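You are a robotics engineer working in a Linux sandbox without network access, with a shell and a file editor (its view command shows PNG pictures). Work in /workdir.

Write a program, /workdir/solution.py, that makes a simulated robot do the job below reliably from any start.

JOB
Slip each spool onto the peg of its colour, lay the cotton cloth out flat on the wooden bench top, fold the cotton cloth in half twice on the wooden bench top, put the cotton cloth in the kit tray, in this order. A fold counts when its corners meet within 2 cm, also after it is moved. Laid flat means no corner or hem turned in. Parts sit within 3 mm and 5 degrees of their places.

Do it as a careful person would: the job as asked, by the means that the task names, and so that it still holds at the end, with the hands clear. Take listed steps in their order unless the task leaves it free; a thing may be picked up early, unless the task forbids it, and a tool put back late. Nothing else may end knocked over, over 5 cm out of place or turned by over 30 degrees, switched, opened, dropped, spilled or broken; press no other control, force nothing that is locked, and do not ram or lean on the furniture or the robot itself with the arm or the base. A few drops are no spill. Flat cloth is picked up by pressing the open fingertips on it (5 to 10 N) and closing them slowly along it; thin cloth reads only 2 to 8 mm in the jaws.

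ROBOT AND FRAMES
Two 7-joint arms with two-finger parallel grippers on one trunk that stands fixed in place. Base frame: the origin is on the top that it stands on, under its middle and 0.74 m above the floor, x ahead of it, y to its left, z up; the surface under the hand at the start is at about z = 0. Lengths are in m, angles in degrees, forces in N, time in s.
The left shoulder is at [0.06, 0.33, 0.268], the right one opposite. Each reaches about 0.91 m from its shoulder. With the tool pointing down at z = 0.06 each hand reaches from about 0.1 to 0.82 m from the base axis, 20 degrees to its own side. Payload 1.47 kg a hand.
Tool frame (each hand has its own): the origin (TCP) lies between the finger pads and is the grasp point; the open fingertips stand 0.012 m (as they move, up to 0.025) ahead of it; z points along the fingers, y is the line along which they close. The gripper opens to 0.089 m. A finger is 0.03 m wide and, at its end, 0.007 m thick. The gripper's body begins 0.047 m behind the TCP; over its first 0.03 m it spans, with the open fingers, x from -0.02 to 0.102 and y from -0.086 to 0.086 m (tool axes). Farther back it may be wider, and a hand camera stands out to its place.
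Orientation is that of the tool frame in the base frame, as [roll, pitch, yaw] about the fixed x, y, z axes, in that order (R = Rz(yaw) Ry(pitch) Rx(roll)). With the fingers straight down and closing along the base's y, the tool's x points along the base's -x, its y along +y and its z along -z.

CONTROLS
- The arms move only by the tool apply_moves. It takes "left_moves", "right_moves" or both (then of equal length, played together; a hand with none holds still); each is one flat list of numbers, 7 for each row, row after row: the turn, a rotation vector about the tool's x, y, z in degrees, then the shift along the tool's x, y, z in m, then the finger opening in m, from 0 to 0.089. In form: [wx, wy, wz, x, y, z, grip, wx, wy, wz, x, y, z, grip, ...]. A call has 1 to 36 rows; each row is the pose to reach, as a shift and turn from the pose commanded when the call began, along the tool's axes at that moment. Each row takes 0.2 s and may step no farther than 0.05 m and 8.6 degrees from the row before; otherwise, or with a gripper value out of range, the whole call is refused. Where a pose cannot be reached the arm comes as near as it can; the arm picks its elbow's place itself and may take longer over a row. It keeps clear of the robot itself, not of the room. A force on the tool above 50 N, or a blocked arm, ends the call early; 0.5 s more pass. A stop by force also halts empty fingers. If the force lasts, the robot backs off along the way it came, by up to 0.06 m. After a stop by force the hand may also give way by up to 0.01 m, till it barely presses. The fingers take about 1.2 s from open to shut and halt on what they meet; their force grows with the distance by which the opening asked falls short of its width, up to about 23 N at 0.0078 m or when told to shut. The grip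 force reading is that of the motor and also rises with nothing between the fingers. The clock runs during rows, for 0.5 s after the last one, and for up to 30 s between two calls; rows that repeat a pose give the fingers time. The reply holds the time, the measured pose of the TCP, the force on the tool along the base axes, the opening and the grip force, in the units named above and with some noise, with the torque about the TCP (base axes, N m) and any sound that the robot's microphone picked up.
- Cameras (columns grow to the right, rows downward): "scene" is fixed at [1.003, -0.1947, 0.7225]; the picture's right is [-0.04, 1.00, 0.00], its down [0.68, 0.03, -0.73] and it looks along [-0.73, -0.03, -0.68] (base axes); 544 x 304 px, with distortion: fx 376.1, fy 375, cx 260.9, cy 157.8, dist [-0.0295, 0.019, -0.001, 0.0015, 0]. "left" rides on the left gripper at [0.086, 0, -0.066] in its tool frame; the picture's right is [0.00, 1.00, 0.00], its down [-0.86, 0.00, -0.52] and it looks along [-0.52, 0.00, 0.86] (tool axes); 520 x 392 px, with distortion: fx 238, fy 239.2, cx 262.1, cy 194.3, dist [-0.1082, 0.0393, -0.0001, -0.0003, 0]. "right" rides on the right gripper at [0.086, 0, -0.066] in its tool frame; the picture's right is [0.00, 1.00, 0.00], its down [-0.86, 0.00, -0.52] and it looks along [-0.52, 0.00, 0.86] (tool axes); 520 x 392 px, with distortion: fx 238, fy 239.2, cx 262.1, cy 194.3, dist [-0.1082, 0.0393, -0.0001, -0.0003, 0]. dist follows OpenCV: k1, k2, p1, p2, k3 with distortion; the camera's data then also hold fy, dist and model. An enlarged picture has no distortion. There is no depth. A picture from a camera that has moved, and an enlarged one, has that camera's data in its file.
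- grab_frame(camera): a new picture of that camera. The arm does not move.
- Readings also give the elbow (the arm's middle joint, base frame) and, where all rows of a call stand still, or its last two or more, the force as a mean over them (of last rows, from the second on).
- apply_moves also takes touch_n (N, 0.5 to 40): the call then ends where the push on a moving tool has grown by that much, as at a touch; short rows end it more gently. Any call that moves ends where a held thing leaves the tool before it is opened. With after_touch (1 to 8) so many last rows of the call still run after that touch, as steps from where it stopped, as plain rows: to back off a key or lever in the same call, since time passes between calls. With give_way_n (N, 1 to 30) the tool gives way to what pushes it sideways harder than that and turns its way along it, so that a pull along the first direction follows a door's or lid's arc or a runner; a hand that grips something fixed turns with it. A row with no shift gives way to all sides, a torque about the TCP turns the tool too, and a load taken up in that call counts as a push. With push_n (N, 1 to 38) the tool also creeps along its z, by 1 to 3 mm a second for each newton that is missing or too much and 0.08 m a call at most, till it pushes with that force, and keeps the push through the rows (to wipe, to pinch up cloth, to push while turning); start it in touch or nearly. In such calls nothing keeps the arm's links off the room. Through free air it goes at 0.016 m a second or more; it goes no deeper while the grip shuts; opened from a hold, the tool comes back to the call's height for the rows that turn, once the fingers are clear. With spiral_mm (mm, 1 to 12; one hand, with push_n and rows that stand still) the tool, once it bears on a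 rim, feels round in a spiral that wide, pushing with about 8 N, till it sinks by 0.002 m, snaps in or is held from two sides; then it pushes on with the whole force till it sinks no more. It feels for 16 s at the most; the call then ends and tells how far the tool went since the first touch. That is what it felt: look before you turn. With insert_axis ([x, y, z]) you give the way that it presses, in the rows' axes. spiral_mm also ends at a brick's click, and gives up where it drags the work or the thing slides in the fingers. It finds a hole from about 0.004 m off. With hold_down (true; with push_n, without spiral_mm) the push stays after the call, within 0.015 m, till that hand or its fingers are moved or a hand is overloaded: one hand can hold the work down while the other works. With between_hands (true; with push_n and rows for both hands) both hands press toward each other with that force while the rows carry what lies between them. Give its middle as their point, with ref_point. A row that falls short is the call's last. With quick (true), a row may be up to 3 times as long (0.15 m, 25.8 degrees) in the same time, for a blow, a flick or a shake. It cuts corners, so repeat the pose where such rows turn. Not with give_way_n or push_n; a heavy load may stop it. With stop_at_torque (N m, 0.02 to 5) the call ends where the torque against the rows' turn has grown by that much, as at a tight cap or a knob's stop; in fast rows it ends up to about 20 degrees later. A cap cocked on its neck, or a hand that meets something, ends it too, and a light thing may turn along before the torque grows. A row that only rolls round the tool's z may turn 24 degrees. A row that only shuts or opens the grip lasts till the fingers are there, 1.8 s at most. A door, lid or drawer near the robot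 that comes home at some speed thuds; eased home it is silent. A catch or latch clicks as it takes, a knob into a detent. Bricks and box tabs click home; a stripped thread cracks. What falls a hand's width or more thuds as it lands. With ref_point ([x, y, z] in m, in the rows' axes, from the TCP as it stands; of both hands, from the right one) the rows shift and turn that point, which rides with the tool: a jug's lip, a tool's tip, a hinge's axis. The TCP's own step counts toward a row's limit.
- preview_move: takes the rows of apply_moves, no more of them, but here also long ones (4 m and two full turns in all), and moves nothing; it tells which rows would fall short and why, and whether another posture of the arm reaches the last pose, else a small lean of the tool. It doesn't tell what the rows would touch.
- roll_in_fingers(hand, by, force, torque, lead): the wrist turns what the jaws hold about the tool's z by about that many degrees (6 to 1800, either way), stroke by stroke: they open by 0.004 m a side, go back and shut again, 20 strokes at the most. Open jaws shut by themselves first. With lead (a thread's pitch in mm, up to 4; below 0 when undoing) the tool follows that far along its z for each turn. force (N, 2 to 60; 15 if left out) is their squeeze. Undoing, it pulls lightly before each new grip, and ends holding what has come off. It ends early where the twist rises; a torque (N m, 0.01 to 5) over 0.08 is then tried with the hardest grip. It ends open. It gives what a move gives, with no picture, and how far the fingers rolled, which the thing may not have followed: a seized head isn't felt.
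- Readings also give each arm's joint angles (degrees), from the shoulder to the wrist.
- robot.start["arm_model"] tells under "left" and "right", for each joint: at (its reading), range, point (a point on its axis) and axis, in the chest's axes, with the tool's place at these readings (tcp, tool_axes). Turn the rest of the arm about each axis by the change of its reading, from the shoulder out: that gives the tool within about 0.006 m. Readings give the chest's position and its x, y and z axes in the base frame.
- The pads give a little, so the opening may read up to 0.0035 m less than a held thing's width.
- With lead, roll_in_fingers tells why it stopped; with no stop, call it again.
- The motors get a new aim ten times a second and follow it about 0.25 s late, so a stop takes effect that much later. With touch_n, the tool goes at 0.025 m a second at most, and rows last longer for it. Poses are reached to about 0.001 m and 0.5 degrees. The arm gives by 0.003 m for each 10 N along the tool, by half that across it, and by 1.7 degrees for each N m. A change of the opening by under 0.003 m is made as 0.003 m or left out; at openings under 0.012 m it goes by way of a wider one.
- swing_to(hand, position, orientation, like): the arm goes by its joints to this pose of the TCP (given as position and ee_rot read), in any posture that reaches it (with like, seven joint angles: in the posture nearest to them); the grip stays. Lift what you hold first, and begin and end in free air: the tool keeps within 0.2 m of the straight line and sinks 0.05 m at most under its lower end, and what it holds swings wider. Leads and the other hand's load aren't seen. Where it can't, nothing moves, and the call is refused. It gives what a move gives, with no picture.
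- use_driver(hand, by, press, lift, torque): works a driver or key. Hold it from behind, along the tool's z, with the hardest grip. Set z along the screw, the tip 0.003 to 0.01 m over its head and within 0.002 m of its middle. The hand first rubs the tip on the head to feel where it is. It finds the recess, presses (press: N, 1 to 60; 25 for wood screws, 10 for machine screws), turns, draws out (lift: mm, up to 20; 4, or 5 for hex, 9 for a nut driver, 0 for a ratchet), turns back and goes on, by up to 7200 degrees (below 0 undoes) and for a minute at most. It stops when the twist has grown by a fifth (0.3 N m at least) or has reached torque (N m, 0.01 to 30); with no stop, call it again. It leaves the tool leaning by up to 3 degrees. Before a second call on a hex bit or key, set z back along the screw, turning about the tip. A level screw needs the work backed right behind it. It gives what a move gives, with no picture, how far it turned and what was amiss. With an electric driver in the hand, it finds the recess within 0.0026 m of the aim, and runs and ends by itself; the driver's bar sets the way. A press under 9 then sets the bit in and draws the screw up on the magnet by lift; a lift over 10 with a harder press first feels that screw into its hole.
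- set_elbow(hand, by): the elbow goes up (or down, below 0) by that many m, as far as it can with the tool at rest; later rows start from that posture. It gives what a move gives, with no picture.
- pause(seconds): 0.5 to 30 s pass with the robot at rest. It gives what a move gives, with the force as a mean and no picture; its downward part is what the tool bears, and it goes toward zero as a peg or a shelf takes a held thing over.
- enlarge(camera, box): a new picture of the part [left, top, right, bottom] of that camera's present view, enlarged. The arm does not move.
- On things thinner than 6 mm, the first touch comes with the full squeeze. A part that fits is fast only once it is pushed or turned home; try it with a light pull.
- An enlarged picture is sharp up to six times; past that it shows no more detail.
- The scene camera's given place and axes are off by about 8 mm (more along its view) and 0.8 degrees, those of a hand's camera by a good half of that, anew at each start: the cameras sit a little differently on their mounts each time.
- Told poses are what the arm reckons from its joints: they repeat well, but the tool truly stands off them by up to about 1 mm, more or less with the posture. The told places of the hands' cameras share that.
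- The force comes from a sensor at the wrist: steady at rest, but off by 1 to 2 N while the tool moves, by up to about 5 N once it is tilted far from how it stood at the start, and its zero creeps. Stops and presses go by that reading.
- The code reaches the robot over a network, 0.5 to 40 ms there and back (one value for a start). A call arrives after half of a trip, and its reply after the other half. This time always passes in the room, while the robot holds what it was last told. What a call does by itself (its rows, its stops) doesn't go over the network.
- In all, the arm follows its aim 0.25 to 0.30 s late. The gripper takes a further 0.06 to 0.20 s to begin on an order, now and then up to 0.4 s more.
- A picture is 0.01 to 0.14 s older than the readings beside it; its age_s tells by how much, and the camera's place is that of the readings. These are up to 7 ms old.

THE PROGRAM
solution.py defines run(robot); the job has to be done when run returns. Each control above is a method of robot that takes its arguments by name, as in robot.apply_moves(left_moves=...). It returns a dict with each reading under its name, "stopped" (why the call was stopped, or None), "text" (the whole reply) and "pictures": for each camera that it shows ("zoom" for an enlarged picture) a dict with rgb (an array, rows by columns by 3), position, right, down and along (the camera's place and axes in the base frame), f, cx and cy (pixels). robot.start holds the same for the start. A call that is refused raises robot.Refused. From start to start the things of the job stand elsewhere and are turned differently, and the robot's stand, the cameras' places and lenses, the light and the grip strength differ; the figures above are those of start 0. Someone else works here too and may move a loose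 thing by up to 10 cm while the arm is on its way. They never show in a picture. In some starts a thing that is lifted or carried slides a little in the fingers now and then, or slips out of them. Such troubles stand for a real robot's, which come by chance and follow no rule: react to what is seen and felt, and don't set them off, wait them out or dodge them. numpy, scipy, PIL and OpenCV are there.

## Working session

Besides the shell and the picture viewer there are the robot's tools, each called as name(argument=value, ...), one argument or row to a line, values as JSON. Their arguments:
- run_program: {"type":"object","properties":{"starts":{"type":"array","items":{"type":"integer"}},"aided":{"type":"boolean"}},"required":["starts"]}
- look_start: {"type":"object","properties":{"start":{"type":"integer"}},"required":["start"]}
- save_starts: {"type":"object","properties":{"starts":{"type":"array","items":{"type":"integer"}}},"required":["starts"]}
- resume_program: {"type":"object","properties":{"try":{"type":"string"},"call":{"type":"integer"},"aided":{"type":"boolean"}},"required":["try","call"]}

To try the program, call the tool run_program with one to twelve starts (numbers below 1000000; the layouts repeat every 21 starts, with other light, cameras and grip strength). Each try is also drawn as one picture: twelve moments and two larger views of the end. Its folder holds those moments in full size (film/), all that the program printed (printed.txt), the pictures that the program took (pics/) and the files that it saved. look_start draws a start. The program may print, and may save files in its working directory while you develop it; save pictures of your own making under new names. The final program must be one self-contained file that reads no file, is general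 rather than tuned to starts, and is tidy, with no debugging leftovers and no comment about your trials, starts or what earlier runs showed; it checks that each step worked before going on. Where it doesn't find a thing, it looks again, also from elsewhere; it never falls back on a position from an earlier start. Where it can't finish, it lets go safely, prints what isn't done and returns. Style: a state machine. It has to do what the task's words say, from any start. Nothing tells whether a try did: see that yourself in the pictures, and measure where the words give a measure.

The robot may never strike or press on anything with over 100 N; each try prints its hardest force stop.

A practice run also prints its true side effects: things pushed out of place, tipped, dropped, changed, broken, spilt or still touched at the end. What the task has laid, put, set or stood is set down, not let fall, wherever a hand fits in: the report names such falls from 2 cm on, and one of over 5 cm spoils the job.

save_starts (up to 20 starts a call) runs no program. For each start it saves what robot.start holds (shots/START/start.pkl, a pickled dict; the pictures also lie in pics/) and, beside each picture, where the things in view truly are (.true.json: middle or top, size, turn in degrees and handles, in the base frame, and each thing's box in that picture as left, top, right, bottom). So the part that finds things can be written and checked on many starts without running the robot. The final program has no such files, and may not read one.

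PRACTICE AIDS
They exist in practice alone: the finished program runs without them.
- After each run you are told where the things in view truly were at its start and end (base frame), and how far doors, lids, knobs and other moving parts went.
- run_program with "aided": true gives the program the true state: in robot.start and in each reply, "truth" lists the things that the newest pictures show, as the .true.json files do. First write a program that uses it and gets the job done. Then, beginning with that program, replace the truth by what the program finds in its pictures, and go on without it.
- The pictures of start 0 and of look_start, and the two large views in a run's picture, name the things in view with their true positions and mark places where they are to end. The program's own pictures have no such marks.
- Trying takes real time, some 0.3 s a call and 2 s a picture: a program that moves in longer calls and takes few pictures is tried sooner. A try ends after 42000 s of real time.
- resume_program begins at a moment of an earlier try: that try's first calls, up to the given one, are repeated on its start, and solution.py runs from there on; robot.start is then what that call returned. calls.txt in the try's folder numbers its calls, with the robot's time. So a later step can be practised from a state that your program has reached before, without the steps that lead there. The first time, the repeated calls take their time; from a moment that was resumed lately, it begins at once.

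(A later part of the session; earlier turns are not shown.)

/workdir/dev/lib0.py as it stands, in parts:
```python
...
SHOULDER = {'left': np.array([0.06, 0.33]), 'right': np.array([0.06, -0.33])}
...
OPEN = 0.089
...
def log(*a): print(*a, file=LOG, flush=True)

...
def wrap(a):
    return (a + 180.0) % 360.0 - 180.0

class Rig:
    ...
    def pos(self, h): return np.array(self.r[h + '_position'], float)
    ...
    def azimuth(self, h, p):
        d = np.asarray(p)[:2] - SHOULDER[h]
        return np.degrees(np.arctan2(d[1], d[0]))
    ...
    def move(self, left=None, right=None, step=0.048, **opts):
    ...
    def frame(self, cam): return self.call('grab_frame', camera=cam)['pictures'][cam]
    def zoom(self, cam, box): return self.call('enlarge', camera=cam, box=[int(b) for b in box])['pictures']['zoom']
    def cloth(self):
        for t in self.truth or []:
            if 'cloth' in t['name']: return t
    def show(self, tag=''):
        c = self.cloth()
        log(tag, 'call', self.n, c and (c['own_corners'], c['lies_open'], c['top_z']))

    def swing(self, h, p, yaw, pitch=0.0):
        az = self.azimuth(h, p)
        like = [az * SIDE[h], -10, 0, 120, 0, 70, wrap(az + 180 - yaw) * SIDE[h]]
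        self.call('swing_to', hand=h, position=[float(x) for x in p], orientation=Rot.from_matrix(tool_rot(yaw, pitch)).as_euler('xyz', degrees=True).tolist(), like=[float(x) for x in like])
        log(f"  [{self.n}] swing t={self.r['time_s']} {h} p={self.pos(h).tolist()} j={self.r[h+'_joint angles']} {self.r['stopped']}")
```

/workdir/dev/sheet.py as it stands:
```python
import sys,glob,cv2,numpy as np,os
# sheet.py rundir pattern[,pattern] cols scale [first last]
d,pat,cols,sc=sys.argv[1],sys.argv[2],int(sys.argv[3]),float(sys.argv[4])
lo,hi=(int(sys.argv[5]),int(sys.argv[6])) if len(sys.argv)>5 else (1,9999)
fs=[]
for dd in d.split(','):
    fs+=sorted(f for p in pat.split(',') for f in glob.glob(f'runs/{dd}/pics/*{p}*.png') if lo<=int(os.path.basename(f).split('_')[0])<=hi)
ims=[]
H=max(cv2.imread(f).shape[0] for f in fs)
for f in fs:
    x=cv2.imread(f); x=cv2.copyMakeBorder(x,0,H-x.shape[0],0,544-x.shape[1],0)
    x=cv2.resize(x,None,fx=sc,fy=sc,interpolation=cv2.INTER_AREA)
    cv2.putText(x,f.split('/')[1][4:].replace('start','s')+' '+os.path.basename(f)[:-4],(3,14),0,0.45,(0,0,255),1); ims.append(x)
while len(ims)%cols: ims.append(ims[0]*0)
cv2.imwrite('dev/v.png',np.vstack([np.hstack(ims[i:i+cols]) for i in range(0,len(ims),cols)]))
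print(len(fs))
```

run_program(
  starts=[2,8],
  aided=true,
)

```text
start 2: the program ran to its end; ended at 29 s after 18 calls; force stops 0; side effects: kit cloth is still touched; picture: runs/006_start2/film.png
truly, at the start (base frame, m): twine spool middle [0.406, 0.414, 0.027], turned -5.0 degrees; twine spool middle [0.407, 0.313, 0.027], turned -5.0 degrees; twine spool middle [0.535, 0.392, 0.027], turned -5.0 degrees; twine spool middle [0.501, 0.295, 0.027], turned -5.0 degrees; cotton cloth middle [0.31, -0.317, 0.024], its own corners [[0.234, -0.409, 0.004], [0.303, -0.358, 0.022], [0.433, -0.393, 0.01], [0.286, -0.225, 0.001]], 25% lying open; wooden bench top top [0.218, 0.18, 0.0], turned 90.0 degrees; kit tray top [0.461, 0.35, 0.006], turned 175.0 degrees; kit tray middle [0.458, 0.319, 0.025], turned 175.0 degrees
truly, at the end (base frame, m): twine spool middle [0.406, 0.414, 0.027], turned -5.0 degrees; twine spool middle [0.407, 0.313, 0.027], turned -5.0 degrees; twine spool middle [0.535, 0.392, 0.027], turned -5.0 degrees; twine spool middle [0.501, 0.295, 0.027], turned -5.0 degrees; cotton cloth middle [0.324, -0.061, 0.02], its own corners [[0.266, -0.213, 0.001], [0.329, -0.12, 0.004], [0.394, 0.091, 0.056], [0.36, -0.155, 0.016]], 27% lying open; kit tray top [0.461, 0.35, 0.006], turned 175.0 degrees; kit tray middle [0.458, 0.319, 0.025], turned 175.0 degrees

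start 8: the program ran to its end; ended at 28 s after 18 calls; force stops 0; side effects: kit cloth is still touched; picture: runs/006_start8/film.png
truly, at the start (base frame, m): twine spool middle [0.391, 0.236, 0.027], turned 159.0 degrees; twine spool middle [0.418, 0.333, 0.027], turned 159.0 degrees; twine spool middle [0.274, 0.293, 0.027], turned 159.0 degrees; twine spool middle [0.333, 0.377, 0.027], turned 159.0 degrees; cotton cloth middle [0.264, -0.358, 0.026], its own corners [[0.221, -0.457, 0.001], [0.3, -0.385, 0.001], [0.396, -0.385, 0.001], [0.187, -0.276, 0.001]], 27% lying open; wooden bench top top [0.217, 0.18, 0.0], turned 90.0 degrees; kit tray top [0.356, 0.313, 0.006], turned -22.0 degrees; kit tray middle [0.368, 0.342, 0.025], turned -22.0 degrees
truly, at the end (base frame, m): twine spool middle [0.391, 0.236, 0.027], turned 159.0 degrees; twine spool middle [0.418, 0.333, 0.027], turned 159.0 degrees; twine spool middle [0.274, 0.293, 0.027], turned 159.0 degrees; twine spool middle [0.333, 0.377, 0.027], turned 159.0 degrees; cotton cloth middle [0.341, -0.07, 0.017], its own corners [[0.28, -0.232, 0.001], [0.399, -0.071, 0.001], [0.4, 0.096, 0.062], [0.322, -0.075, 0.001]], 29% lying open; kit tray top [0.356, 0.313, 0.006], turned -22.0 degrees; kit tray middle [0.368, 0.342, 0.025], turned -22.0 degrees
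```

```bash
cd /workdir; cat runs/006_start2/log.txt; grep call runs/006_start8/log.txt; python3 dev/sheet.py 006_start2,006_start8 right,scene 5 0.6
```

```text
  [1] swing t=4.1 left p=[0.3802, 0.3997, 0.2999] j=[-11.1, -29.8, -0.9, 132.8, -0.6, 76.8, -1.8] None
  [2] swing t=7.6 right p=[0.3798, -0.2504, 0.3] j=[13.6, -29.4, 0.3, 132.5, 0.2, 76.7, 3.8] None
corner [ 0.433 -0.393  0.01 ] [-0.85070704  0.52564012]
  [3] t=9.4 right p=[0.4113, -0.38, 0.2494] ypr=[148.0, 0.0, -0.0] err=0.8mm 0.2deg F=[0.0, 0.2, 0.0] w=0.0401 gf=0.0 j=[-2, -23, -6, 136, -2, 67, 26] 
  [5] t=11.0 right p=[0.4107, -0.3804, 0.0406] ypr=[148.0, -0.0, 0.0] err=0.9mm 0.4deg F=[-0.3, 0.1, -0.4] w=0.0401 gf=0.1 j=[-1, 1, -7, 153, 0, 26, 24] 
  [6] t=12.6 right p=[0.4108, -0.3801, 0.0253] ypr=[148.0, 0.0, -0.0] err=10.3mm 0.1deg F=[0.0, 0.1, 0.6] w=0.0401 gf=0.1 j=[-1, 4, -7, 153, 1, 23, 23] stopped in row 1 (right hand): the force on the tool changed by as much as was asked; the 
  [8] t=19.9 right p=[0.4126, -0.3802, 0.026] ypr=[149.0, 0.0, -0.0] err=1.9mm 0.3deg F=[-0.6, 0.1, 6.0] w=0.0027 gf=2.7 j=[-1, 4, -7, 153, 2, 23, 22] 
  [10] t=21.5 right p=[0.4105, -0.3798, 0.0766] ypr=[149.0, 0.0, -0.0] err=4.0mm 0.1deg F=[-0.2, -0.3, -0.1] w=0.0017 gf=22.8 j=[-1, -6, -7, 152, -1, 34, 24] 
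 call 12 ([[0.234, -0.409, 0.006], [0.303, -0.358, 0.021], [0.417, -0.396, 0.034], [0.286, -0.222, 0.001]], 0.26, 0.08)
  [13] t=24.6 right p=[0.3821, -0.2491, 0.6001] ypr=[149.0, 0.0, -0.0] err=2.3mm 0.1deg F=[-0.3, 0.1, -0.4] w=0.0017 gf=23.2 j=[5, 0, 9, 49, 0, 131, 45] 
 call 15 ([[0.29, -0.219, 0.129], [0.332, -0.254, 0.303], [0.388, -0.265, 0.556], [0.363, -0.309, 0.256]], 0.1, 0.588)
  [16] t=28.9 right p=[0.3814, 0.099, 0.0998] ypr=[148.0, 0.0, 0.0] err=1.7mm 0.4deg F=[-0.5, -0.4, -0.3] w=0.0017 gf=23.1 j=[24, 25, 32, 111, -17, 49, 97] 
 call 18 ([[0.266, -0.213, 0.001], [0.329, -0.12, 0.004], [0.394, 0.091, 0.056], [0.36, -0.155, 0.016]], 0.27, 0.088)
real 198.25550079345703
 call 12 ([[0.221, -0.457, 0.001], [0.301, -0.385, 0.001], [0.386, -0.393, 0.04], [0.185, -0.275, 0.001]], 0.26, 0.081)
 call 15 ([[0.286, -0.232, 0.132], [0.422, -0.192, 0.307], [0.395, -0.256, 0.56], [0.34, -0.18, 0.252]], 0.1, 0.585)
 call 18 ([[0.28, -0.232, 0.001], [0.399, -0.071, 0.001], [0.4, 0.096, 0.062], [0.322, -0.075, 0.001]], 0.29, 0.086)
18
```

View /workdir/dev/v.png

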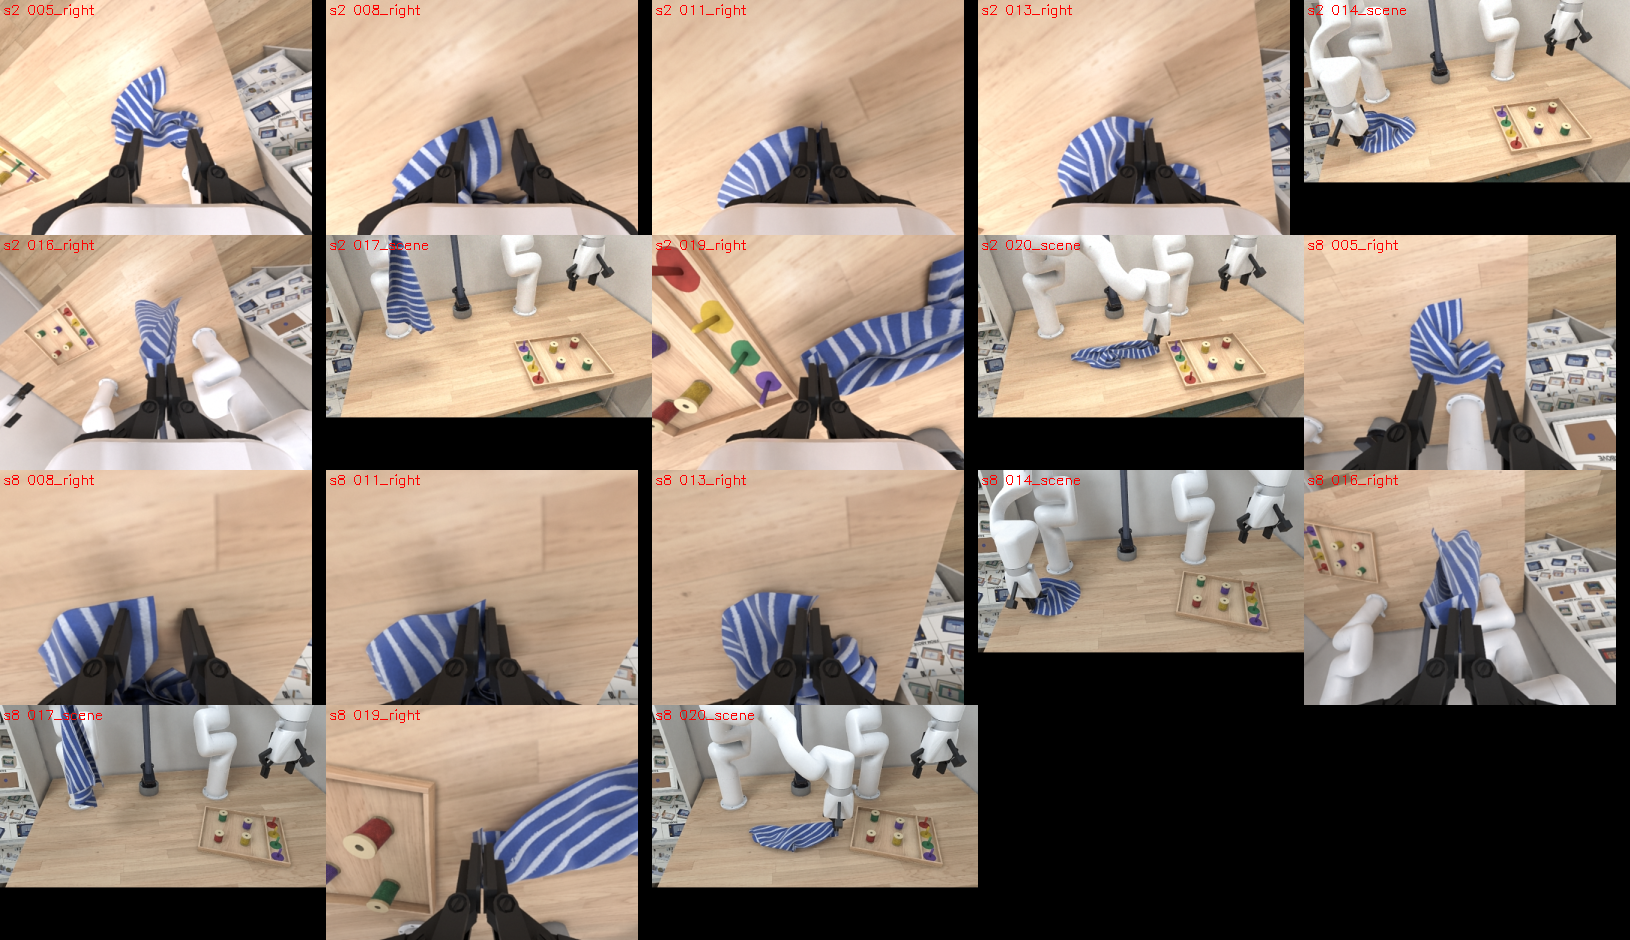

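```bash
cd /workdir
cat > dev/x.py <<'E'
import os
START = int(os.getcwd().split('start')[-1].split('_')[0])
def unit(v): v=np.asarray(v,float); return v/np.linalg.norm(v)
def ang(v): return np.degrees(np.arctan2(v[1],v[0]))
def corners(g): return np.array(g.cloth()['own_corners'])
def pick_yaw(g,h,q,yaw):
    mid=g.azimuth(h,q)+180
    return yaw if abs(wrap(yaw-mid))<=90 else yaw+180
def pinch(g, spots, op=0.04, force=6, nclose=1, pre=0.10):
    g.move(**{h:[dict(z=max(pre,g.pos(h)[2])),dict(p=[*q,pre],yaw=pick_yaw(g,h,q,y),g=op),dict(z=0.04),dict(z=0.029)] for h,(q,y) in spots.items()})
    for h in spots:
        g.move(**{h:[dict(n=3),dict(g=0.0,n=nclose),dict(n=2)]},push_n=force)
def overview(g,c,h='right'):
    g.move(**{h:dict(p=[c[0]+0.02,c[1],0.42],yaw=180,pitch=16,g=OPEN)})
    g.frame(h); g.zoom(h,[110,20,410,246]); g.show('view')
E
cat > dev/e2.py <<'E'
def run(robot):
    g = Rig(robot); t0=time.time()
    g.swing('left',[0.38,0.3,0.3],190)
    g.swing('right',[0.38,-0.25,0.3],190)
    c = corners(g); m = np.array(g.cloth()['centre'])
    k = np.argmax(np.linalg.norm((c-m)[:,:2],axis=1)*(c[:,2]<0.02)); P = c[k]
    u = unit((m-P)[:2])
    pinch(g,{'right':(P[:2]+u*0.025,ang(u))})
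    g.move(right=[dict(z=0.1),dict(p=[0.38,-0.2,0.4],yaw=180+45),dict(p=[0.38,-0.02,0.52]),dict(n=3),dict(p=[0.38,-0.04,0.44]),dict(p=[0.38,-0.16,0.28]),dict(p=[0.38,-0.30,0.12]),dict(p=[0.38,-0.42,0.05])])
    g.move(left=dict(p=[0.38,0.05,0.3],yaw=270,pitch=0))
    g.frame('left'); g.frame('scene'); g.show('kite')
    c = corners(g); C=c[(k+2)%4]; u=unit((c[k]-C)[:2])
    side = np.array([-u[1],u[0]])
    off = [0.0,0.02][START%2]
    q=C[:2]+u*(0.025+off)+side*off
    pinch(g,{'left':(q,ang(u))})
    g.frame('left')
    L = 0.33
    g.move(left=[dict(z=0.1),dict(p=[0.25,-0.2+L/2,0.30],yaw=90+90)],right=[dict(z=0.1),dict(p=[0.25,-0.2-L/2,0.30],yaw=180)])
    g.frame('scene'); g.show('hung')
    g.move(left=dict(d=[0,0.1,0]),touch_n=2.5)
    g.frame('scene'); g.show('taut')
    g.move(left=dict(d=[0,-0.01,0]))
    g.move(**{h:[dict(z=0.22),dict(d=[0.1,0,-0.1]),dict(d=[0.12,0,-0.07]),dict(d=[0.04,0,-0.02]),dict(g=0.04),dict(z=0.12)] for h in SHOULDER})
    g.move(left=dict(p=[0.38,0.3,0.3]))
    overview(g,[0.38,-0.2])
    log('real',time.time()-t0)
E
cat dev/lib0.py dev/x.py dev/e2.py > solution.py
```

```text
(no output)
```

run_program(
  starts=[1,2,4,8,12,19],
  aided=true,
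)

```text
start 1: the program ran to its end; ended at 37 s after 21 calls; force stops 0; side effects: none; picture: runs/007_start1/film.png
truly, at the start (base frame, m): twine spool middle [0.298, 0.312, 0.027], turned 86.0 degrees; twine spool middle [0.398, 0.315, 0.027], turned 86.0 degrees; twine spool middle [0.316, 0.441, 0.027], turned 86.0 degrees; twine spool middle [0.414, 0.41, 0.027], turned 86.0 degrees; cotton cloth middle [0.325, -0.259, 0.025], its own corners [[0.236, -0.337, 0.003], [0.325, -0.317, 0.025], [0.4, -0.356, 0.001], [0.31, -0.148, 0.001]], 26% lying open; wooden bench top top [0.218, 0.23, 0.0], turned 90.0 degrees; kit tray top [0.36, 0.368, 0.006], turned -94.0 degrees; kit tray middle [0.391, 0.366, 0.025], turned -94.0 degrees
truly, at the end (base frame, m): twine spool middle [0.298, 0.312, 0.027], turned 86.0 degrees; twine spool middle [0.398, 0.315, 0.027], turned 86.0 degrees; twine spool middle [0.316, 0.441, 0.027], turned 86.0 degrees; twine spool middle [0.414, 0.41, 0.027], turned 86.0 degrees; cotton cloth middle [0.325, -0.26, 0.025], its own corners [[0.236, -0.337, 0.003], [0.324, -0.317, 0.026], [0.39, -0.362, 0.004], [0.31, -0.148, 0.001]], 27% lying open; wooden bench top top [0.218, 0.23, 0.0], turned 90.0 degrees; kit tray top [0.36, 0.368, 0.006], turned -94.0 degrees; kit tray middle [0.391, 0.366, 0.025], turned -94.0 degrees

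start 2: the program ran to its end; ended at 49 s after 21 calls; force stops 0; side effects: none; picture: runs/007_start2/film.png
truly, at the start (base frame, m): twine spool middle [0.406, 0.414, 0.027], turned -5.0 degrees; twine spool middle [0.407, 0.313, 0.027], turned -5.0 degrees; twine spool middle [0.535, 0.392, 0.027], turned -5.0 degrees; twine spool middle [0.501, 0.295, 0.027], turned -5.0 degrees; cotton cloth middle [0.31, -0.317, 0.024], its own corners [[0.234, -0.409, 0.004], [0.303, -0.358, 0.022], [0.433, -0.393, 0.01], [0.286, -0.225, 0.001]], 25% lying open; wooden bench top top [0.218, 0.18, 0.0], turned 90.0 degrees; kit tray top [0.461, 0.35, 0.006], turned 175.0 degrees; kit tray middle [0.458, 0.319, 0.025], turned 175.0 degrees
truly, at the end (base frame, m): twine spool middle [0.406, 0.414, 0.027], turned -5.0 degrees; twine spool middle [0.407, 0.313, 0.027], turned -5.0 degrees; twine spool middle [0.535, 0.392, 0.027], turned -5.0 degrees; twine spool middle [0.501, 0.295, 0.027], turned -5.0 degrees; cotton cloth middle [0.476, -0.163, 0.003], its own corners [[0.551, 0.086, 0.019], [0.34, -0.174, 0.011], [0.549, -0.37, 0.001], [0.31, -0.146, 0.013]], 51% lying open; wooden bench top top [0.218, 0.18, 0.0], turned 90.0 degrees; kit tray top [0.461, 0.35, 0.006], turned 175.0 degrees; kit tray middle [0.458, 0.319, 0.025], turned 175.0 degrees

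start 4: the program ran to its end; ended at 56 s after 22 calls; force stops 0; side effects: none; picture: runs/007_start4/film.png
truly, at the start (base frame, m): twine spool middle [0.316, 0.304, 0.027], turned 78.0 degrees; twine spool middle [0.416, 0.292, 0.027], turned 78.0 degrees; twine spool middle [0.354, 0.428, 0.027], turned 78.0 degrees; twine spool middle [0.446, 0.383, 0.027], turned 78.0 degrees; cotton cloth middle [0.267, -0.302, 0.022], its own corners [[0.166, -0.359, 0.002], [0.271, -0.348, 0.001], [0.346, -0.41, 0.001], [0.275, -0.192, 0.001]], 29% lying open; kit tray top [0.386, 0.35, 0.006], turned -102.0 degrees; kit tray middle [0.417, 0.343, 0.025], turned -102.0 degrees
truly, at the end (base frame, m): twine spool middle [0.316, 0.304, 0.027], turned 78.0 degrees; twine spool middle [0.416, 0.292, 0.027], turned 78.0 degrees; twine spool middle [0.354, 0.428, 0.027], turned 78.0 degrees; twine spool middle [0.446, 0.383, 0.027], turned 78.0 degrees; cotton cloth middle [0.452, -0.006, 0.013], its own corners [[0.343, -0.006, 0.004], [0.381, -0.055, 0.001], [0.438, -0.003, 0.002], [0.457, 0.079, 0.001]], 25% lying open; wooden bench top top [0.217, 0.18, 0.0], turned 90.0 degrees; kit tray top [0.386, 0.35, 0.006], turned -102.0 degrees; kit tray middle [0.417, 0.343, 0.025], turned -102.0 degrees

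start 8: the program ran to its end; ended at 50 s after 21 calls; force stops 0; side effects: none; picture: runs/007_start8/film.png
truly, at the start (base frame, m): twine spool middle [0.391, 0.236, 0.027], turned 159.0 degrees; twine spool middle [0.418, 0.333, 0.027], turned 159.0 degrees; twine spool middle [0.274, 0.293, 0.027], turned 159.0 degrees; twine spool middle [0.333, 0.377, 0.027], turned 159.0 degrees; cotton cloth middle [0.264, -0.358, 0.026], its own corners [[0.221, -0.457, 0.001], [0.3, -0.385, 0.001], [0.396, -0.385, 0.001], [0.187, -0.276, 0.001]], 27% lying open; wooden bench top top [0.217, 0.18, 0.0], turned 90.0 degrees; kit tray top [0.356, 0.313, 0.006], turned -22.0 degrees; kit tray middle [0.368, 0.342, 0.025], turned -22.0 degrees
truly, at the end (base frame, m): twine spool middle [0.391, 0.236, 0.027], turned 159.0 degrees; twine spool middle [0.418, 0.333, 0.027], turned 159.0 degrees; twine spool middle [0.274, 0.293, 0.027], turned 159.0 degrees; twine spool middle [0.333, 0.377, 0.027], turned 159.0 degrees; cotton cloth middle [0.497, -0.151, 0.003], its own corners [[0.527, 0.073, 0.003], [0.359, -0.151, 0.02], [0.557, -0.383, 0.002], [0.405, -0.137, 0.001]], 48% lying open; wooden bench top top [0.217, 0.18, 0.0], turned 90.0 degrees; kit tray top [0.356, 0.313, 0.006], turned -22.0 degrees; kit tray middle [0.368, 0.342, 0.025], turned -22.0 degrees

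start 12: the program ran to its end; ended at 56 s after 22 calls; force stops 0; side effects: none; picture: runs/007_start12/film.png
truly, at the start (base frame, m): twine spool middle [0.453, 0.334, 0.027], turned -102.0 degrees; twine spool middle [0.353, 0.344, 0.027], turned -102.0 degrees; twine spool middle [0.417, 0.208, 0.027], turned -102.0 degrees; twine spool middle [0.324, 0.253, 0.027], turned -102.0 degrees; cotton cloth middle [0.312, -0.343, 0.026], its own corners [[0.224, -0.427, 0.013], [0.313, -0.405, 0.001], [0.407, -0.431, 0.004], [0.303, -0.241, 0.001]], 24% lying open; kit tray top [0.384, 0.287, 0.006], turned 78.0 degrees; kit tray middle [0.353, 0.293, 0.025], turned 78.0 degrees
truly, at the end (base frame, m): twine spool middle [0.453, 0.334, 0.027], turned -102.0 degrees; twine spool middle [0.353, 0.344, 0.027], turned -102.0 degrees; twine spool middle [0.417, 0.208, 0.027], turned -102.0 degrees; twine spool middle [0.324, 0.253, 0.027], turned -102.0 degrees; cotton cloth middle [0.501, -0.015, 0.015], its own corners [[0.42, 0.006, 0.002], [0.461, -0.006, 0.029], [0.48, -0.012, 0.001], [0.462, 0.063, 0.001]], 17% lying open; wooden bench top top [0.218, 0.18, 0.0], turned 90.0 degrees; kit tray top [0.384, 0.287, 0.006], turned 78.0 degrees; kit tray middle [0.353, 0.293, 0.025], turned 78.0 degrees

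start 19: the program ran to its end; ended at 57 s after 22 calls; force stops 0; side effects: none; picture: runs/007_start19/film.png
truly, at the start (base frame, m): twine spool middle [0.308, 0.254, 0.027], turned 74.0 degrees; twine spool middle [0.407, 0.237, 0.027], turned 74.0 degrees; twine spool middle [0.353, 0.377, 0.027], turned 74.0 degrees; twine spool middle [0.442, 0.326, 0.027], turned 74.0 degrees; cotton cloth middle [0.301, -0.375, 0.021], its own corners [[0.231, -0.491, 0.01], [0.313, -0.42, 0.018], [0.417, -0.435, 0.001], [0.249, -0.281, 0.001]], 29% lying open; wooden bench top top [0.218, 0.13, 0.0], turned 90.0 degrees; kit tray top [0.381, 0.296, 0.006], turned -106.0 degrees; kit tray middle [0.411, 0.288, 0.025], turned -106.0 degrees
truly, at the end (base frame, m): twine spool middle [0.308, 0.254, 0.027], turned 74.0 degrees; twine spool middle [0.407, 0.237, 0.027], turned 74.0 degrees; twine spool middle [0.353, 0.377, 0.027], turned 74.0 degrees; twine spool middle [0.442, 0.326, 0.027], turned 74.0 degrees; cotton cloth middle [0.478, -0.393, 0.013], its own corners [[0.655, -0.394, 0.005], [0.459, -0.374, 0.001], [0.375, -0.198, 0.001], [0.398, -0.394, 0.001]], 33% lying open; wooden bench top top [0.218, 0.13, 0.0], turned 90.0 degrees; kit tray top [0.381, 0.296, 0.006], turned -106.0 degrees; kit tray middle [0.411, 0.288, 0.025], turned -106.0 degrees
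```

```bash
cd /workdir; cut -c1-190 runs/007_start2/log.txt; grep -h "call\|real" runs/007_start{1,4,8,12,19}/log.txt | grep "view\|real"; python3 dev/sheet.py $(cd runs; ls -d 007_* | tr '\n' ',' | sed 's/,$//') left,scene,zoom 6 0.5
```

```text
  [1] swing t=3.8 left p=[0.3795, 0.3, 0.2996] j=[5.2, -31.3, 0.2, 133.9, 0.0, 77.1, 15.3] None
  [2] swing t=7.3 right p=[0.3802, -0.2499, 0.2999] j=[13.0, -29.4, 0.7, 132.6, 0.5, 76.5, 3.8] None
  [3] t=9.9 right p=[0.4101, -0.3809, 0.0288] ypr=[149.0, 0.0, 0.0] err=1.9mm 0.5deg F=[0.0, -0.1, 0.1] w=0.0401 gf=0.0 j=[-2, 3, -6, 153, 0, 24, 23] 
  [4] t=12.4 right p=[0.4128, -0.3813, 0.0259] ypr=[148.0, 1.0, -0.0] err=4.0mm 0.4deg F=[0.7, 0.0, 6.3] w=0.0017 gf=23.4 j=[-2, 4, -6, 153, 1, 23, 23] 
  [5] t=20.8 right p=[0.3783, -0.4194, 0.0473] ypr=[225.0, 0.0, -0.0] err=3.2mm 0.4deg F=[-0.2, -0.2, 0.1] w=0.0017 gf=22.6 j=[5, -5, -21, 157, -3, 27, -59] 
  [6] t=23.6 left p=[0.3798, 0.0498, 0.3003] ypr=[270.0, -0.0, -0.0] err=0.4mm 0.4deg F=[-0.5, -0.3, -0.1] w=0.0887 gf=0.1 j=[-2, -13, 38, 116, 9, 75, 124] 
kite call 8 ([[0.36, -0.002, 0.001], [0.294, -0.203, 0.004], [0.388, -0.394, 0.018], [0.349, -0.193, 0.0]], 0.33, 0.042)
  [9] t=29.6 left p=[0.3628, -0.0265, 0.0289] ypr=[94.0, -0.0, -1.0] err=1.1mm 0.3deg F=[0.1, -0.1, 0.0] w=0.0394 gf=0.1 j=[16, 24, 34, 128, -24, 34, -19] 
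  [10] t=32.2 left p=[0.3628, -0.0277, 0.026] ypr=[94.0, -0.0, -1.0] err=3.1mm 0.4deg F=[-1.5, 0.0, 5.9] w=0.002 gf=23.1 j=[16, 24, 33, 128, -25, 34, -18] 
  [12] t=35.5 left p=[0.2739, -0.032, 0.2548] ypr=[162.0, 0.0, -0.0] err=51.2mm 18.4deg F=[-0.2, -0.1, -0.2] w=0.002 gf=22.9 j=[13, -14, 43, 123, 10, 68, 33] stopped in row 13 (right hand): 
  [12] t=35.5 right p=[0.2797, -0.3745, 0.2546] ypr=[191.0, -0.0, -0.0] err=55.1mm 10.7deg F=[-0.7, 0.3, -0.2] w=0.0017 gf=23.0 j=[-4, -53, -5, 153, -4, 80, -17] stopped in row 13 (right han
hung call 13 ([[0.252, -0.025, 0.243], [0.232, -0.226, 0.001], [0.303, -0.369, 0.217], [0.301, -0.205, 0.001]], 0.19, 0.247)
  [14] t=40.0 left p=[0.2739, 0.068, 0.2545] ypr=[162.0, 0.0, -0.0] err=0.3mm 0.1deg F=[-0.4, -1.3, -0.3] w=0.002 gf=22.9 j=[16, -31, 30, 137, 16, 71, 18] 
taut call 15 ([[0.252, 0.075, 0.243], [0.253, -0.173, 0.036], [0.306, -0.381, 0.224], [0.263, -0.152, 0.007]], 0.11, 0.247)
  [16] t=40.8 left p=[0.2739, 0.0579, 0.2542] ypr=[162.0, 0.0, -0.0] err=0.3mm 0.1deg F=[-0.6, -1.0, -0.2] w=0.002 gf=22.4 j=[15, -30, 31, 136, 15, 71, 19] 
  [17] t=45.0 left p=[0.5348, 0.0578, 0.1204] ypr=[161.0, 0.0, -1.0] err=1.0mm 0.2deg F=[-0.2, -0.2, -0.2] w=0.0401 gf=0.0 j=[6, 24, 27, 107, -14, 52, 21] 
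  [17] t=45.0 right p=[0.5389, -0.3756, 0.1193] ypr=[191.0, -1.0, 0.0] err=1.6mm 0.2deg F=[-0.1, 0.0, -0.1] w=0.0394 gf=0.1 j=[1, 11, -6, 123, 1, 47, -17] 
  [18] t=47.2 left p=[0.3791, 0.2995, 0.3003] ypr=[161.0, 0.0, -0.0] err=1.1mm 0.2deg F=[-0.2, -0.3, -0.1] w=0.0401 gf=0.1 j=[-10, -32, 12, 134, 6, 78, -20] 
  [19] t=49.4 right p=[0.3985, -0.2007, 0.4201] ypr=[180.0, 16.0, 0.0] err=1.7mm 0.2deg F=[0.3, 0.4, 0.2] w=0.0884 gf=0.2 j=[8, -33, 11, 120, 1, 78, 18] 
view call 21 ([[0.551, 0.086, 0.019], [0.34, -0.174, 0.011], [0.549, -0.37, 0.001], [0.31, -0.146, 0.013]], 0.51, 0.022)
real 539.3796989917755
view call 21 ([[0.236, -0.337, 0.003], [0.324, -0.317, 0.026], [0.39, -0.362, 0.004], [0.31, -0.148, 0.001]], 0.27, 0.082)
real 122.8154366016388
view call 22 ([[0.343, -0.006, 0.004], [0.381, -0.055, 0.001], [0.438, -0.003, 0.002], [0.457, 0.079, 0.001]], 0.25, 0.055)
real 637.8751680850983
view call 21 ([[0.527, 0.073, 0.003], [0.359, -0.151, 0.02], [0.557, -0.383, 0.002], [0.405, -0.137, 0.001]], 0.48, 0.031)
real 522.2703039646149
view call 22 ([[0.42, 0.006, 0.002], [0.461, -0.006, 0.029], [0.48, -0.012, 0.001], [0.462, 0.063, 0.001]], 0.17, 0.048)
real 745.8913912773132
view call 22 ([[0.655, -0.394, 0.005], [0.459, -0.374, 0.001], [0.375, -0.198, 0.001], [0.398, -0.394, 0.001]], 0.33, 0.043)
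real 688.1832308769226
36
```

View /workdir/dev/v.png

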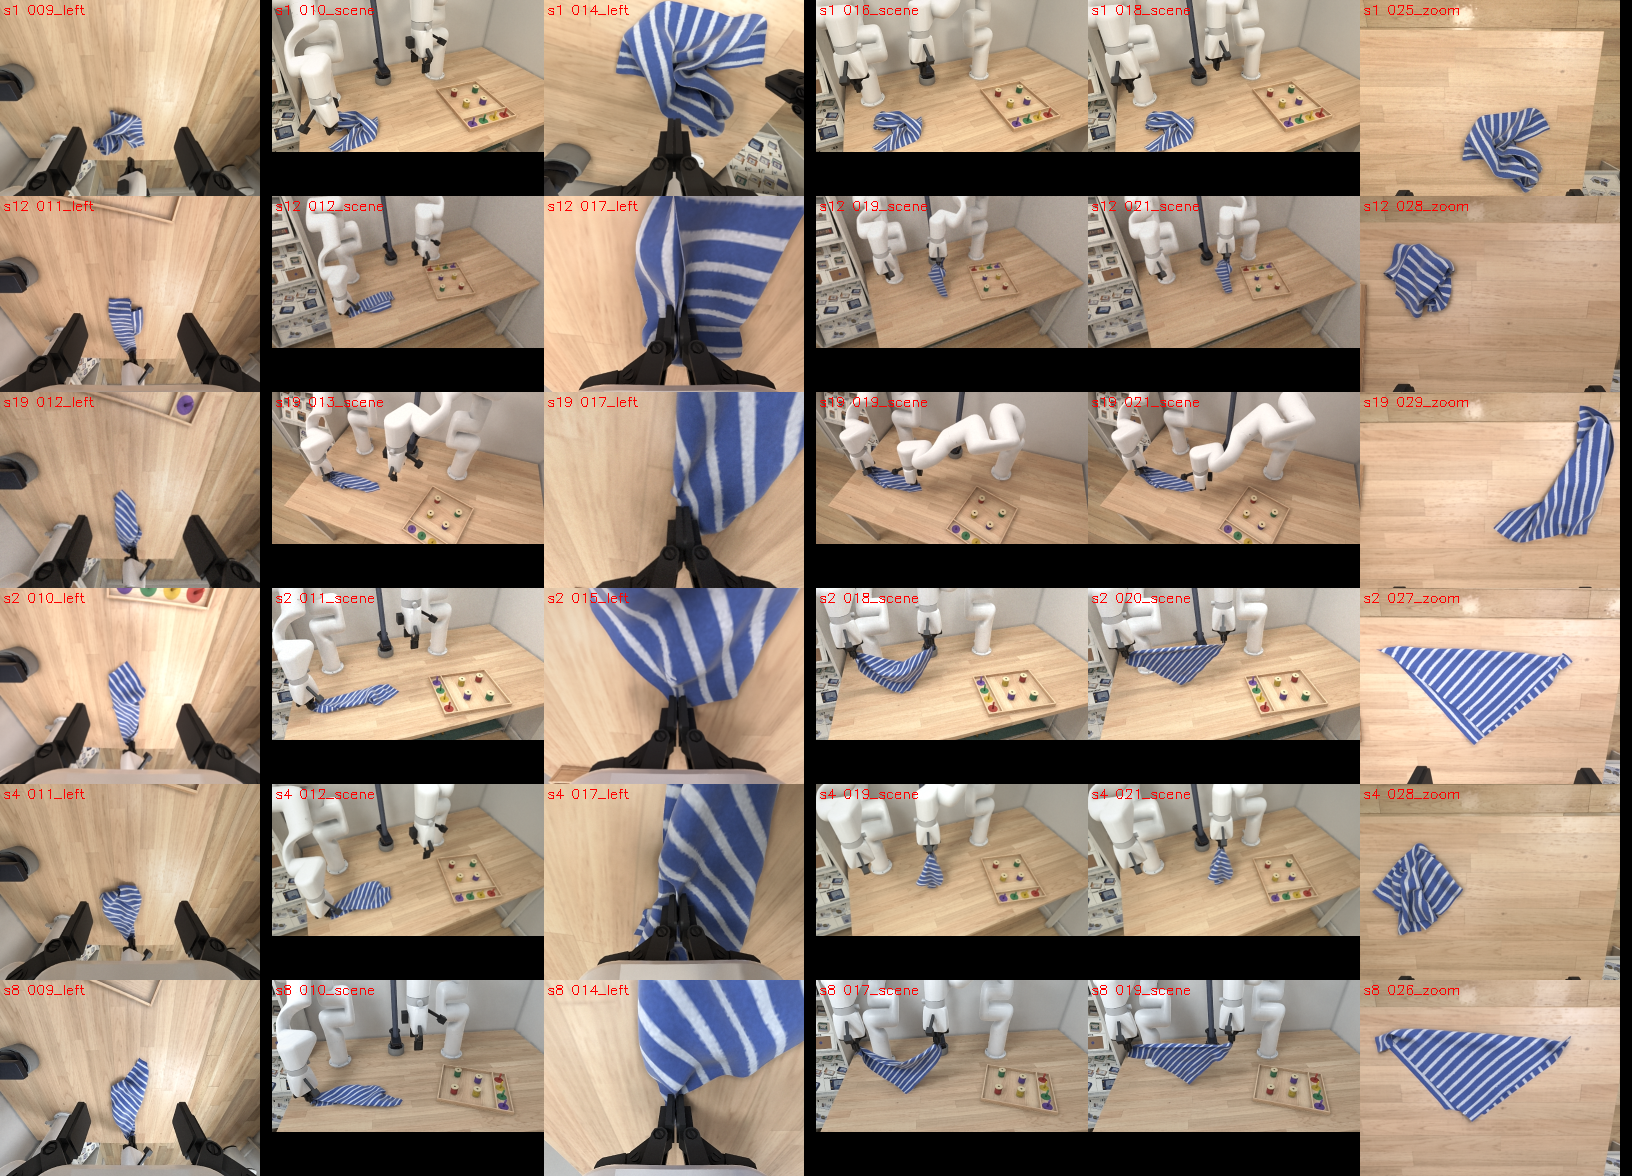

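```bash
cd /workdir; for s in 1 4 12 19; do echo == $s; sed -n 3,9p runs/007_start$s/log.txt | cut -c1-260; done; grep -h stopped runs/007_start*/log.txt | sed 's/.*stopped/stopped/' | sort | uniq -c
```

```text
== 1
  [3] t=9.7 right p=[0.3839, -0.3368, 0.0288] ypr=[128.0, 0.0, -0.0] err=1.0mm 0.1deg F=[-0.2, -0.2, 0.6] w=0.04 gf=0.3 j=[-4, -2, 3, 159, 0, 22, 51] 
  [4] t=12.2 right p=[0.3852, -0.3368, 0.026] ypr=[128.0, 0.0, -0.0] err=3.1mm 0.1deg F=[-0.3, -0.1, 5.6] w=0.0 gf=20.9 j=[-4, -1, 3, 159, 0, 22, 51] 
  [5] t=13.1 right p=[0.3832, -0.3352, 0.0966] ypr=[128.0, 0.0, 0.0] err=5.8mm 96.8deg F=[-0.1, 0.1, -0.4] w=0.0 gf=20.8 j=[-4, -15, 3, 157, 1, 38, 50] stopped in row 3 (right hand): the held thing left the tool; the commanded pose is now the
  [6] t=15.9 left p=[0.3796, 0.0499, 0.2995] ypr=[270.0, 0.0, 0.0] err=0.6mm 0.2deg F=[0.6, -0.1, 0.3] w=0.0888 gf=0.0 j=[-3, -14, 39, 116, 9, 74, 124] 
kite call 8 ([[0.236, -0.337, 0.003], [0.324, -0.317, 0.026], [0.39, -0.362, 0.004], [0.31, -0.148, 0.001]], 0.27, 0.082)
  [9] t=18.8 left p=[0.3079, -0.2264, 0.1527] ypr=[197.0, -0.0, 0.0] err=159.7mm 25.9deg F=[0.5, 0.2, 0.3] w=0.0511 gf=0.1 j=[30, 40, 48, 87, -31, 67, 101] 
  [10] t=21.6 left p=[0.308, -0.2259, 0.1371] ypr=[197.0, -0.0, 0.0] err=15.6mm 0.1deg F=[0.5, 0.0, 0.2] w=0.0 gf=21.6 j=[30, 41, 48, 88, -32, 65, 101] 
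== 4
  [3] t=10.2 right p=[0.3302, -0.3887, 0.0285] ypr=[126.0, -0.0, -0.0] err=1.6mm 0.4deg F=[0.2, -0.1, -0.1] w=0.0404 gf=0.1 j=[-10, -10, -3, 168, -1, 22, 42] 
  [4] t=12.8 right p=[0.3339, -0.3895, 0.0323] ypr=[126.0, 0.0, -0.0] err=5.4mm 0.5deg F=[1.7, -1.0, 8.6] w=0.0027 gf=27.8 j=[-10, -10, -3, 168, -1, 22, 42] 
  [5] t=21.4 right p=[0.3774, -0.3385, 0.0929] ypr=[225.0, -0.0, -1.0] err=4.8mm 0.6deg F=[0.5, 0.3, 0.0] w=0.0016 gf=28.1 j=[13, -16, -16, 158, -6, 38, -42] 
  [6] t=22.4 right p=[0.3798, -0.4213, 0.0498] ypr=[225.0, 0.0, -0.0] err=1.3mm 0.1deg F=[0.2, 0.1, -0.3] w=0.0016 gf=27.5 j=[8, -5, -25, 157, -4, 28, -58] 
  [7] t=25.2 left p=[0.3808, 0.0498, 0.3016] ypr=[270.0, -0.0, 0.0] err=1.8mm 0.3deg F=[-0.3, -0.1, 0.3] w=0.0888 gf=0.0 j=[-2, -14, 39, 116, 9, 75, 124] 
kite call 9 ([[0.354, -0.225, 0.007], [0.351, -0.278, 0.001], [0.397, -0.403, 0.021], [0.415, -0.175, 0.001]], 0.31, 0.043)
  [10] t=31.0 left p=[0.3575, -0.2497, 0.0287] ypr=[103.0, -0.0, 0.0] err=2.4mm 0.4deg F=[0.1, -0.2, 0.9] w=0.0388 gf=0.0 j=[33, 60, 46, 75, -44, 63, 8] 
== 12
  [3] t=10.2 right p=[0.3887, -0.415, 0.03] ypr=[137.0, 0.0, -0.0] err=1.4mm 0.4deg F=[-0.1, 0.2, 0.0] w=0.0399 gf=0.0 j=[-6, 1, -9, 156, 0, 23, 28] 
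  [4] t=12.8 right p=[0.3908, -0.4152, 0.0263] ypr=[137.0, 1.0, -0.0] err=4.3mm 0.3deg F=[-0.8, 0.6, 6.8] w=0.0017 gf=27.8 j=[-6, 2, -9, 156, 1, 22, 27] 
  [5] t=21.4 right p=[0.379, -0.3793, 0.0715] ypr=[225.0, 0.0, -0.0] err=2.2mm 0.4deg F=[-0.1, 0.4, 0.1] w=0.0017 gf=27.6 j=[9, -11, -19, 158, -6, 33, -50] 
  [6] t=22.3 right p=[0.3799, -0.4198, 0.0499] ypr=[225.0, 1.0, -1.0] err=0.2mm 0.4deg F=[-0.3, 0.3, 0.0] w=0.0017 gf=28.2 j=[8, -5, -24, 157, -3, 28, -60] 
  [7] t=25.1 left p=[0.3799, 0.0498, 0.3017] ypr=[270.0, -0.0, -1.0] err=1.7mm 0.2deg F=[0.1, -0.2, -0.3] w=0.0888 gf=0.0 j=[-2, -13, 39, 116, 9, 76, 124] 
kite call 9 ([[0.37, -0.18, 0.001], [0.31, -0.16, 0.021], [0.397, -0.401, 0.038], [0.371, -0.109, 0.009]], 0.27, 0.041)
  [10] t=31.0 left p=[0.3726, -0.207, 0.0327] ypr=[97.0, 0.0, -0.0] err=4.3mm 0.4deg F=[-1.1, 0.4, 5.8] w=0.0403 gf=0.6 j=[26, 54, 46, 87, -44, 58, 1] 
== 19
  [3] t=11.8 right p=[0.2432, -0.4694, 0.0294] ypr=[58.0, 0.0, -0.0] err=0.8mm 0.5deg F=[0.3, 0.1, 0.7] w=0.0403 gf=0.1 j=[-38, -20, 1, 177, 1, 23, 84] 
  [4] t=18.3 right p=[0.2445, -0.4707, 0.0282] ypr=[59.0, 0.0, -1.0] err=2.2mm 0.2deg F=[0.1, 0.5, 6.0] w=0.0026 gf=8.7 j=[-38, -19, 1, 177, 1, 22, 84] 
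  [5] t=26.0 right p=[0.3789, -0.0875, 0.3735] ypr=[225.0, 0.0, -1.0] err=2.8mm 0.2deg F=[-0.2, -0.1, 0.2] w=0.0023 gf=7.0 j=[26, -14, 9, 108, 3, 87, -10] 
  [6] t=29.5 right p=[0.382, -0.4191, 0.051] ypr=[225.0, 0.0, -0.0] err=2.4mm 0.4deg F=[0.0, 0.0, 0.3] w=0.0023 gf=6.9 j=[9, -5, -26, 156, -4, 28, -58] 
  [7] t=32.3 left p=[0.379, 0.0494, 0.3014] ypr=[270.0, -0.0, -0.0] err=1.8mm 0.4deg F=[0.2, 0.4, -0.1] w=0.0888 gf=0.2 j=[-2, -14, 39, 116, 9, 75, 123] 
kite call 9 ([[0.408, -0.403, 0.024], [0.407, -0.262, 0.019], [0.338, -0.089, 0.001], [0.381, -0.278, 0.005]], 0.26, 0.043)
  [10] t=38.0 left p=[0.3661, -0.1275, 0.0281] ypr=[103.0, -1.0, -0.0] err=1.9mm 0.3deg F=[0.1, 0.1, 0.3] w=0.0396 gf=0.0 j=[19, 41, 42, 107, -37, 48, 3] 
      2 stopped in row 11 (right hand): the held thing left the tool; the commanded pose is now th
      2 stopped in row 12 (right hand): the held thing left the tool; the commanded pose is now th
      4 stopped in row 13 (right hand): the arm was blocked (forearm on something outside); the co
      1 stopped in row 3 (left hand): the force on the tool changed by as much as was asked; the c
      2 stopped in row 3 (left hand): the held thing left the tool; the commanded pose is now the 
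      1 stopped in row 3 (right hand): the held thing left the tool; the commanded pose is now the
      2 stopped in row 8 (right hand): the arm was blocked (upper arm on something outside); the c
```

```bash
cd /workdir
ls runs/007_start4/film runs/007_start12/film | tr '\n' ' '; python3 -c "
import cv2,glob,numpy as np
r=[]
for s in (4,12):
    fs=sorted(glob.glob(f'runs/007_start{s}/film/*.png'))[2:6]
    r.append(np.hstack([cv2.resize(cv2.imread(f),None,fx=400/cv2.imread(f).shape[1],fy=400/cv2.imread(f).shape[1]) for f in fs]))
print(cv2.imread(fs[0]).shape)
cv2.imwrite('dev/v.png',np.vstack(r))"; which gcc g++ cc clang; pip list 2>/dev/null | head -40
```

```text
runs/007_start12/film: 00_0s.png 01_7s.png 02_13s.png 03_21s.png 04_25s.png 05_31s.png 06_31s.png 07_38s.png 08_41s.png 09_46s.png 10_51s.png 11_56s.png  runs/007_start4/film: 00_0s.png 01_7s.png 02_13s.png 03_21s.png 04_25s.png 05_31s.png 06_31s.png 07_38s.png 08_41s.png 09_46s.png 10_52s.png 11_56s.png (400, 640, 3)which: no gcc in (/usr/local/sbin:/usr/local/bin:/usr/sbin:/usr/bin:/sbin:/bin)
which: no g++ in (/usr/local/sbin:/usr/local/bin:/usr/sbin:/usr/bin:/sbin:/bin)
which: no cc in (/usr/local/sbin:/usr/local/bin:/usr/sbin:/usr/bin:/sbin:/bin)
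which: no clang in (/usr/local/sbin:/usr/local/bin:/usr/sbin:/usr/bin:/sbin:/bin)
```

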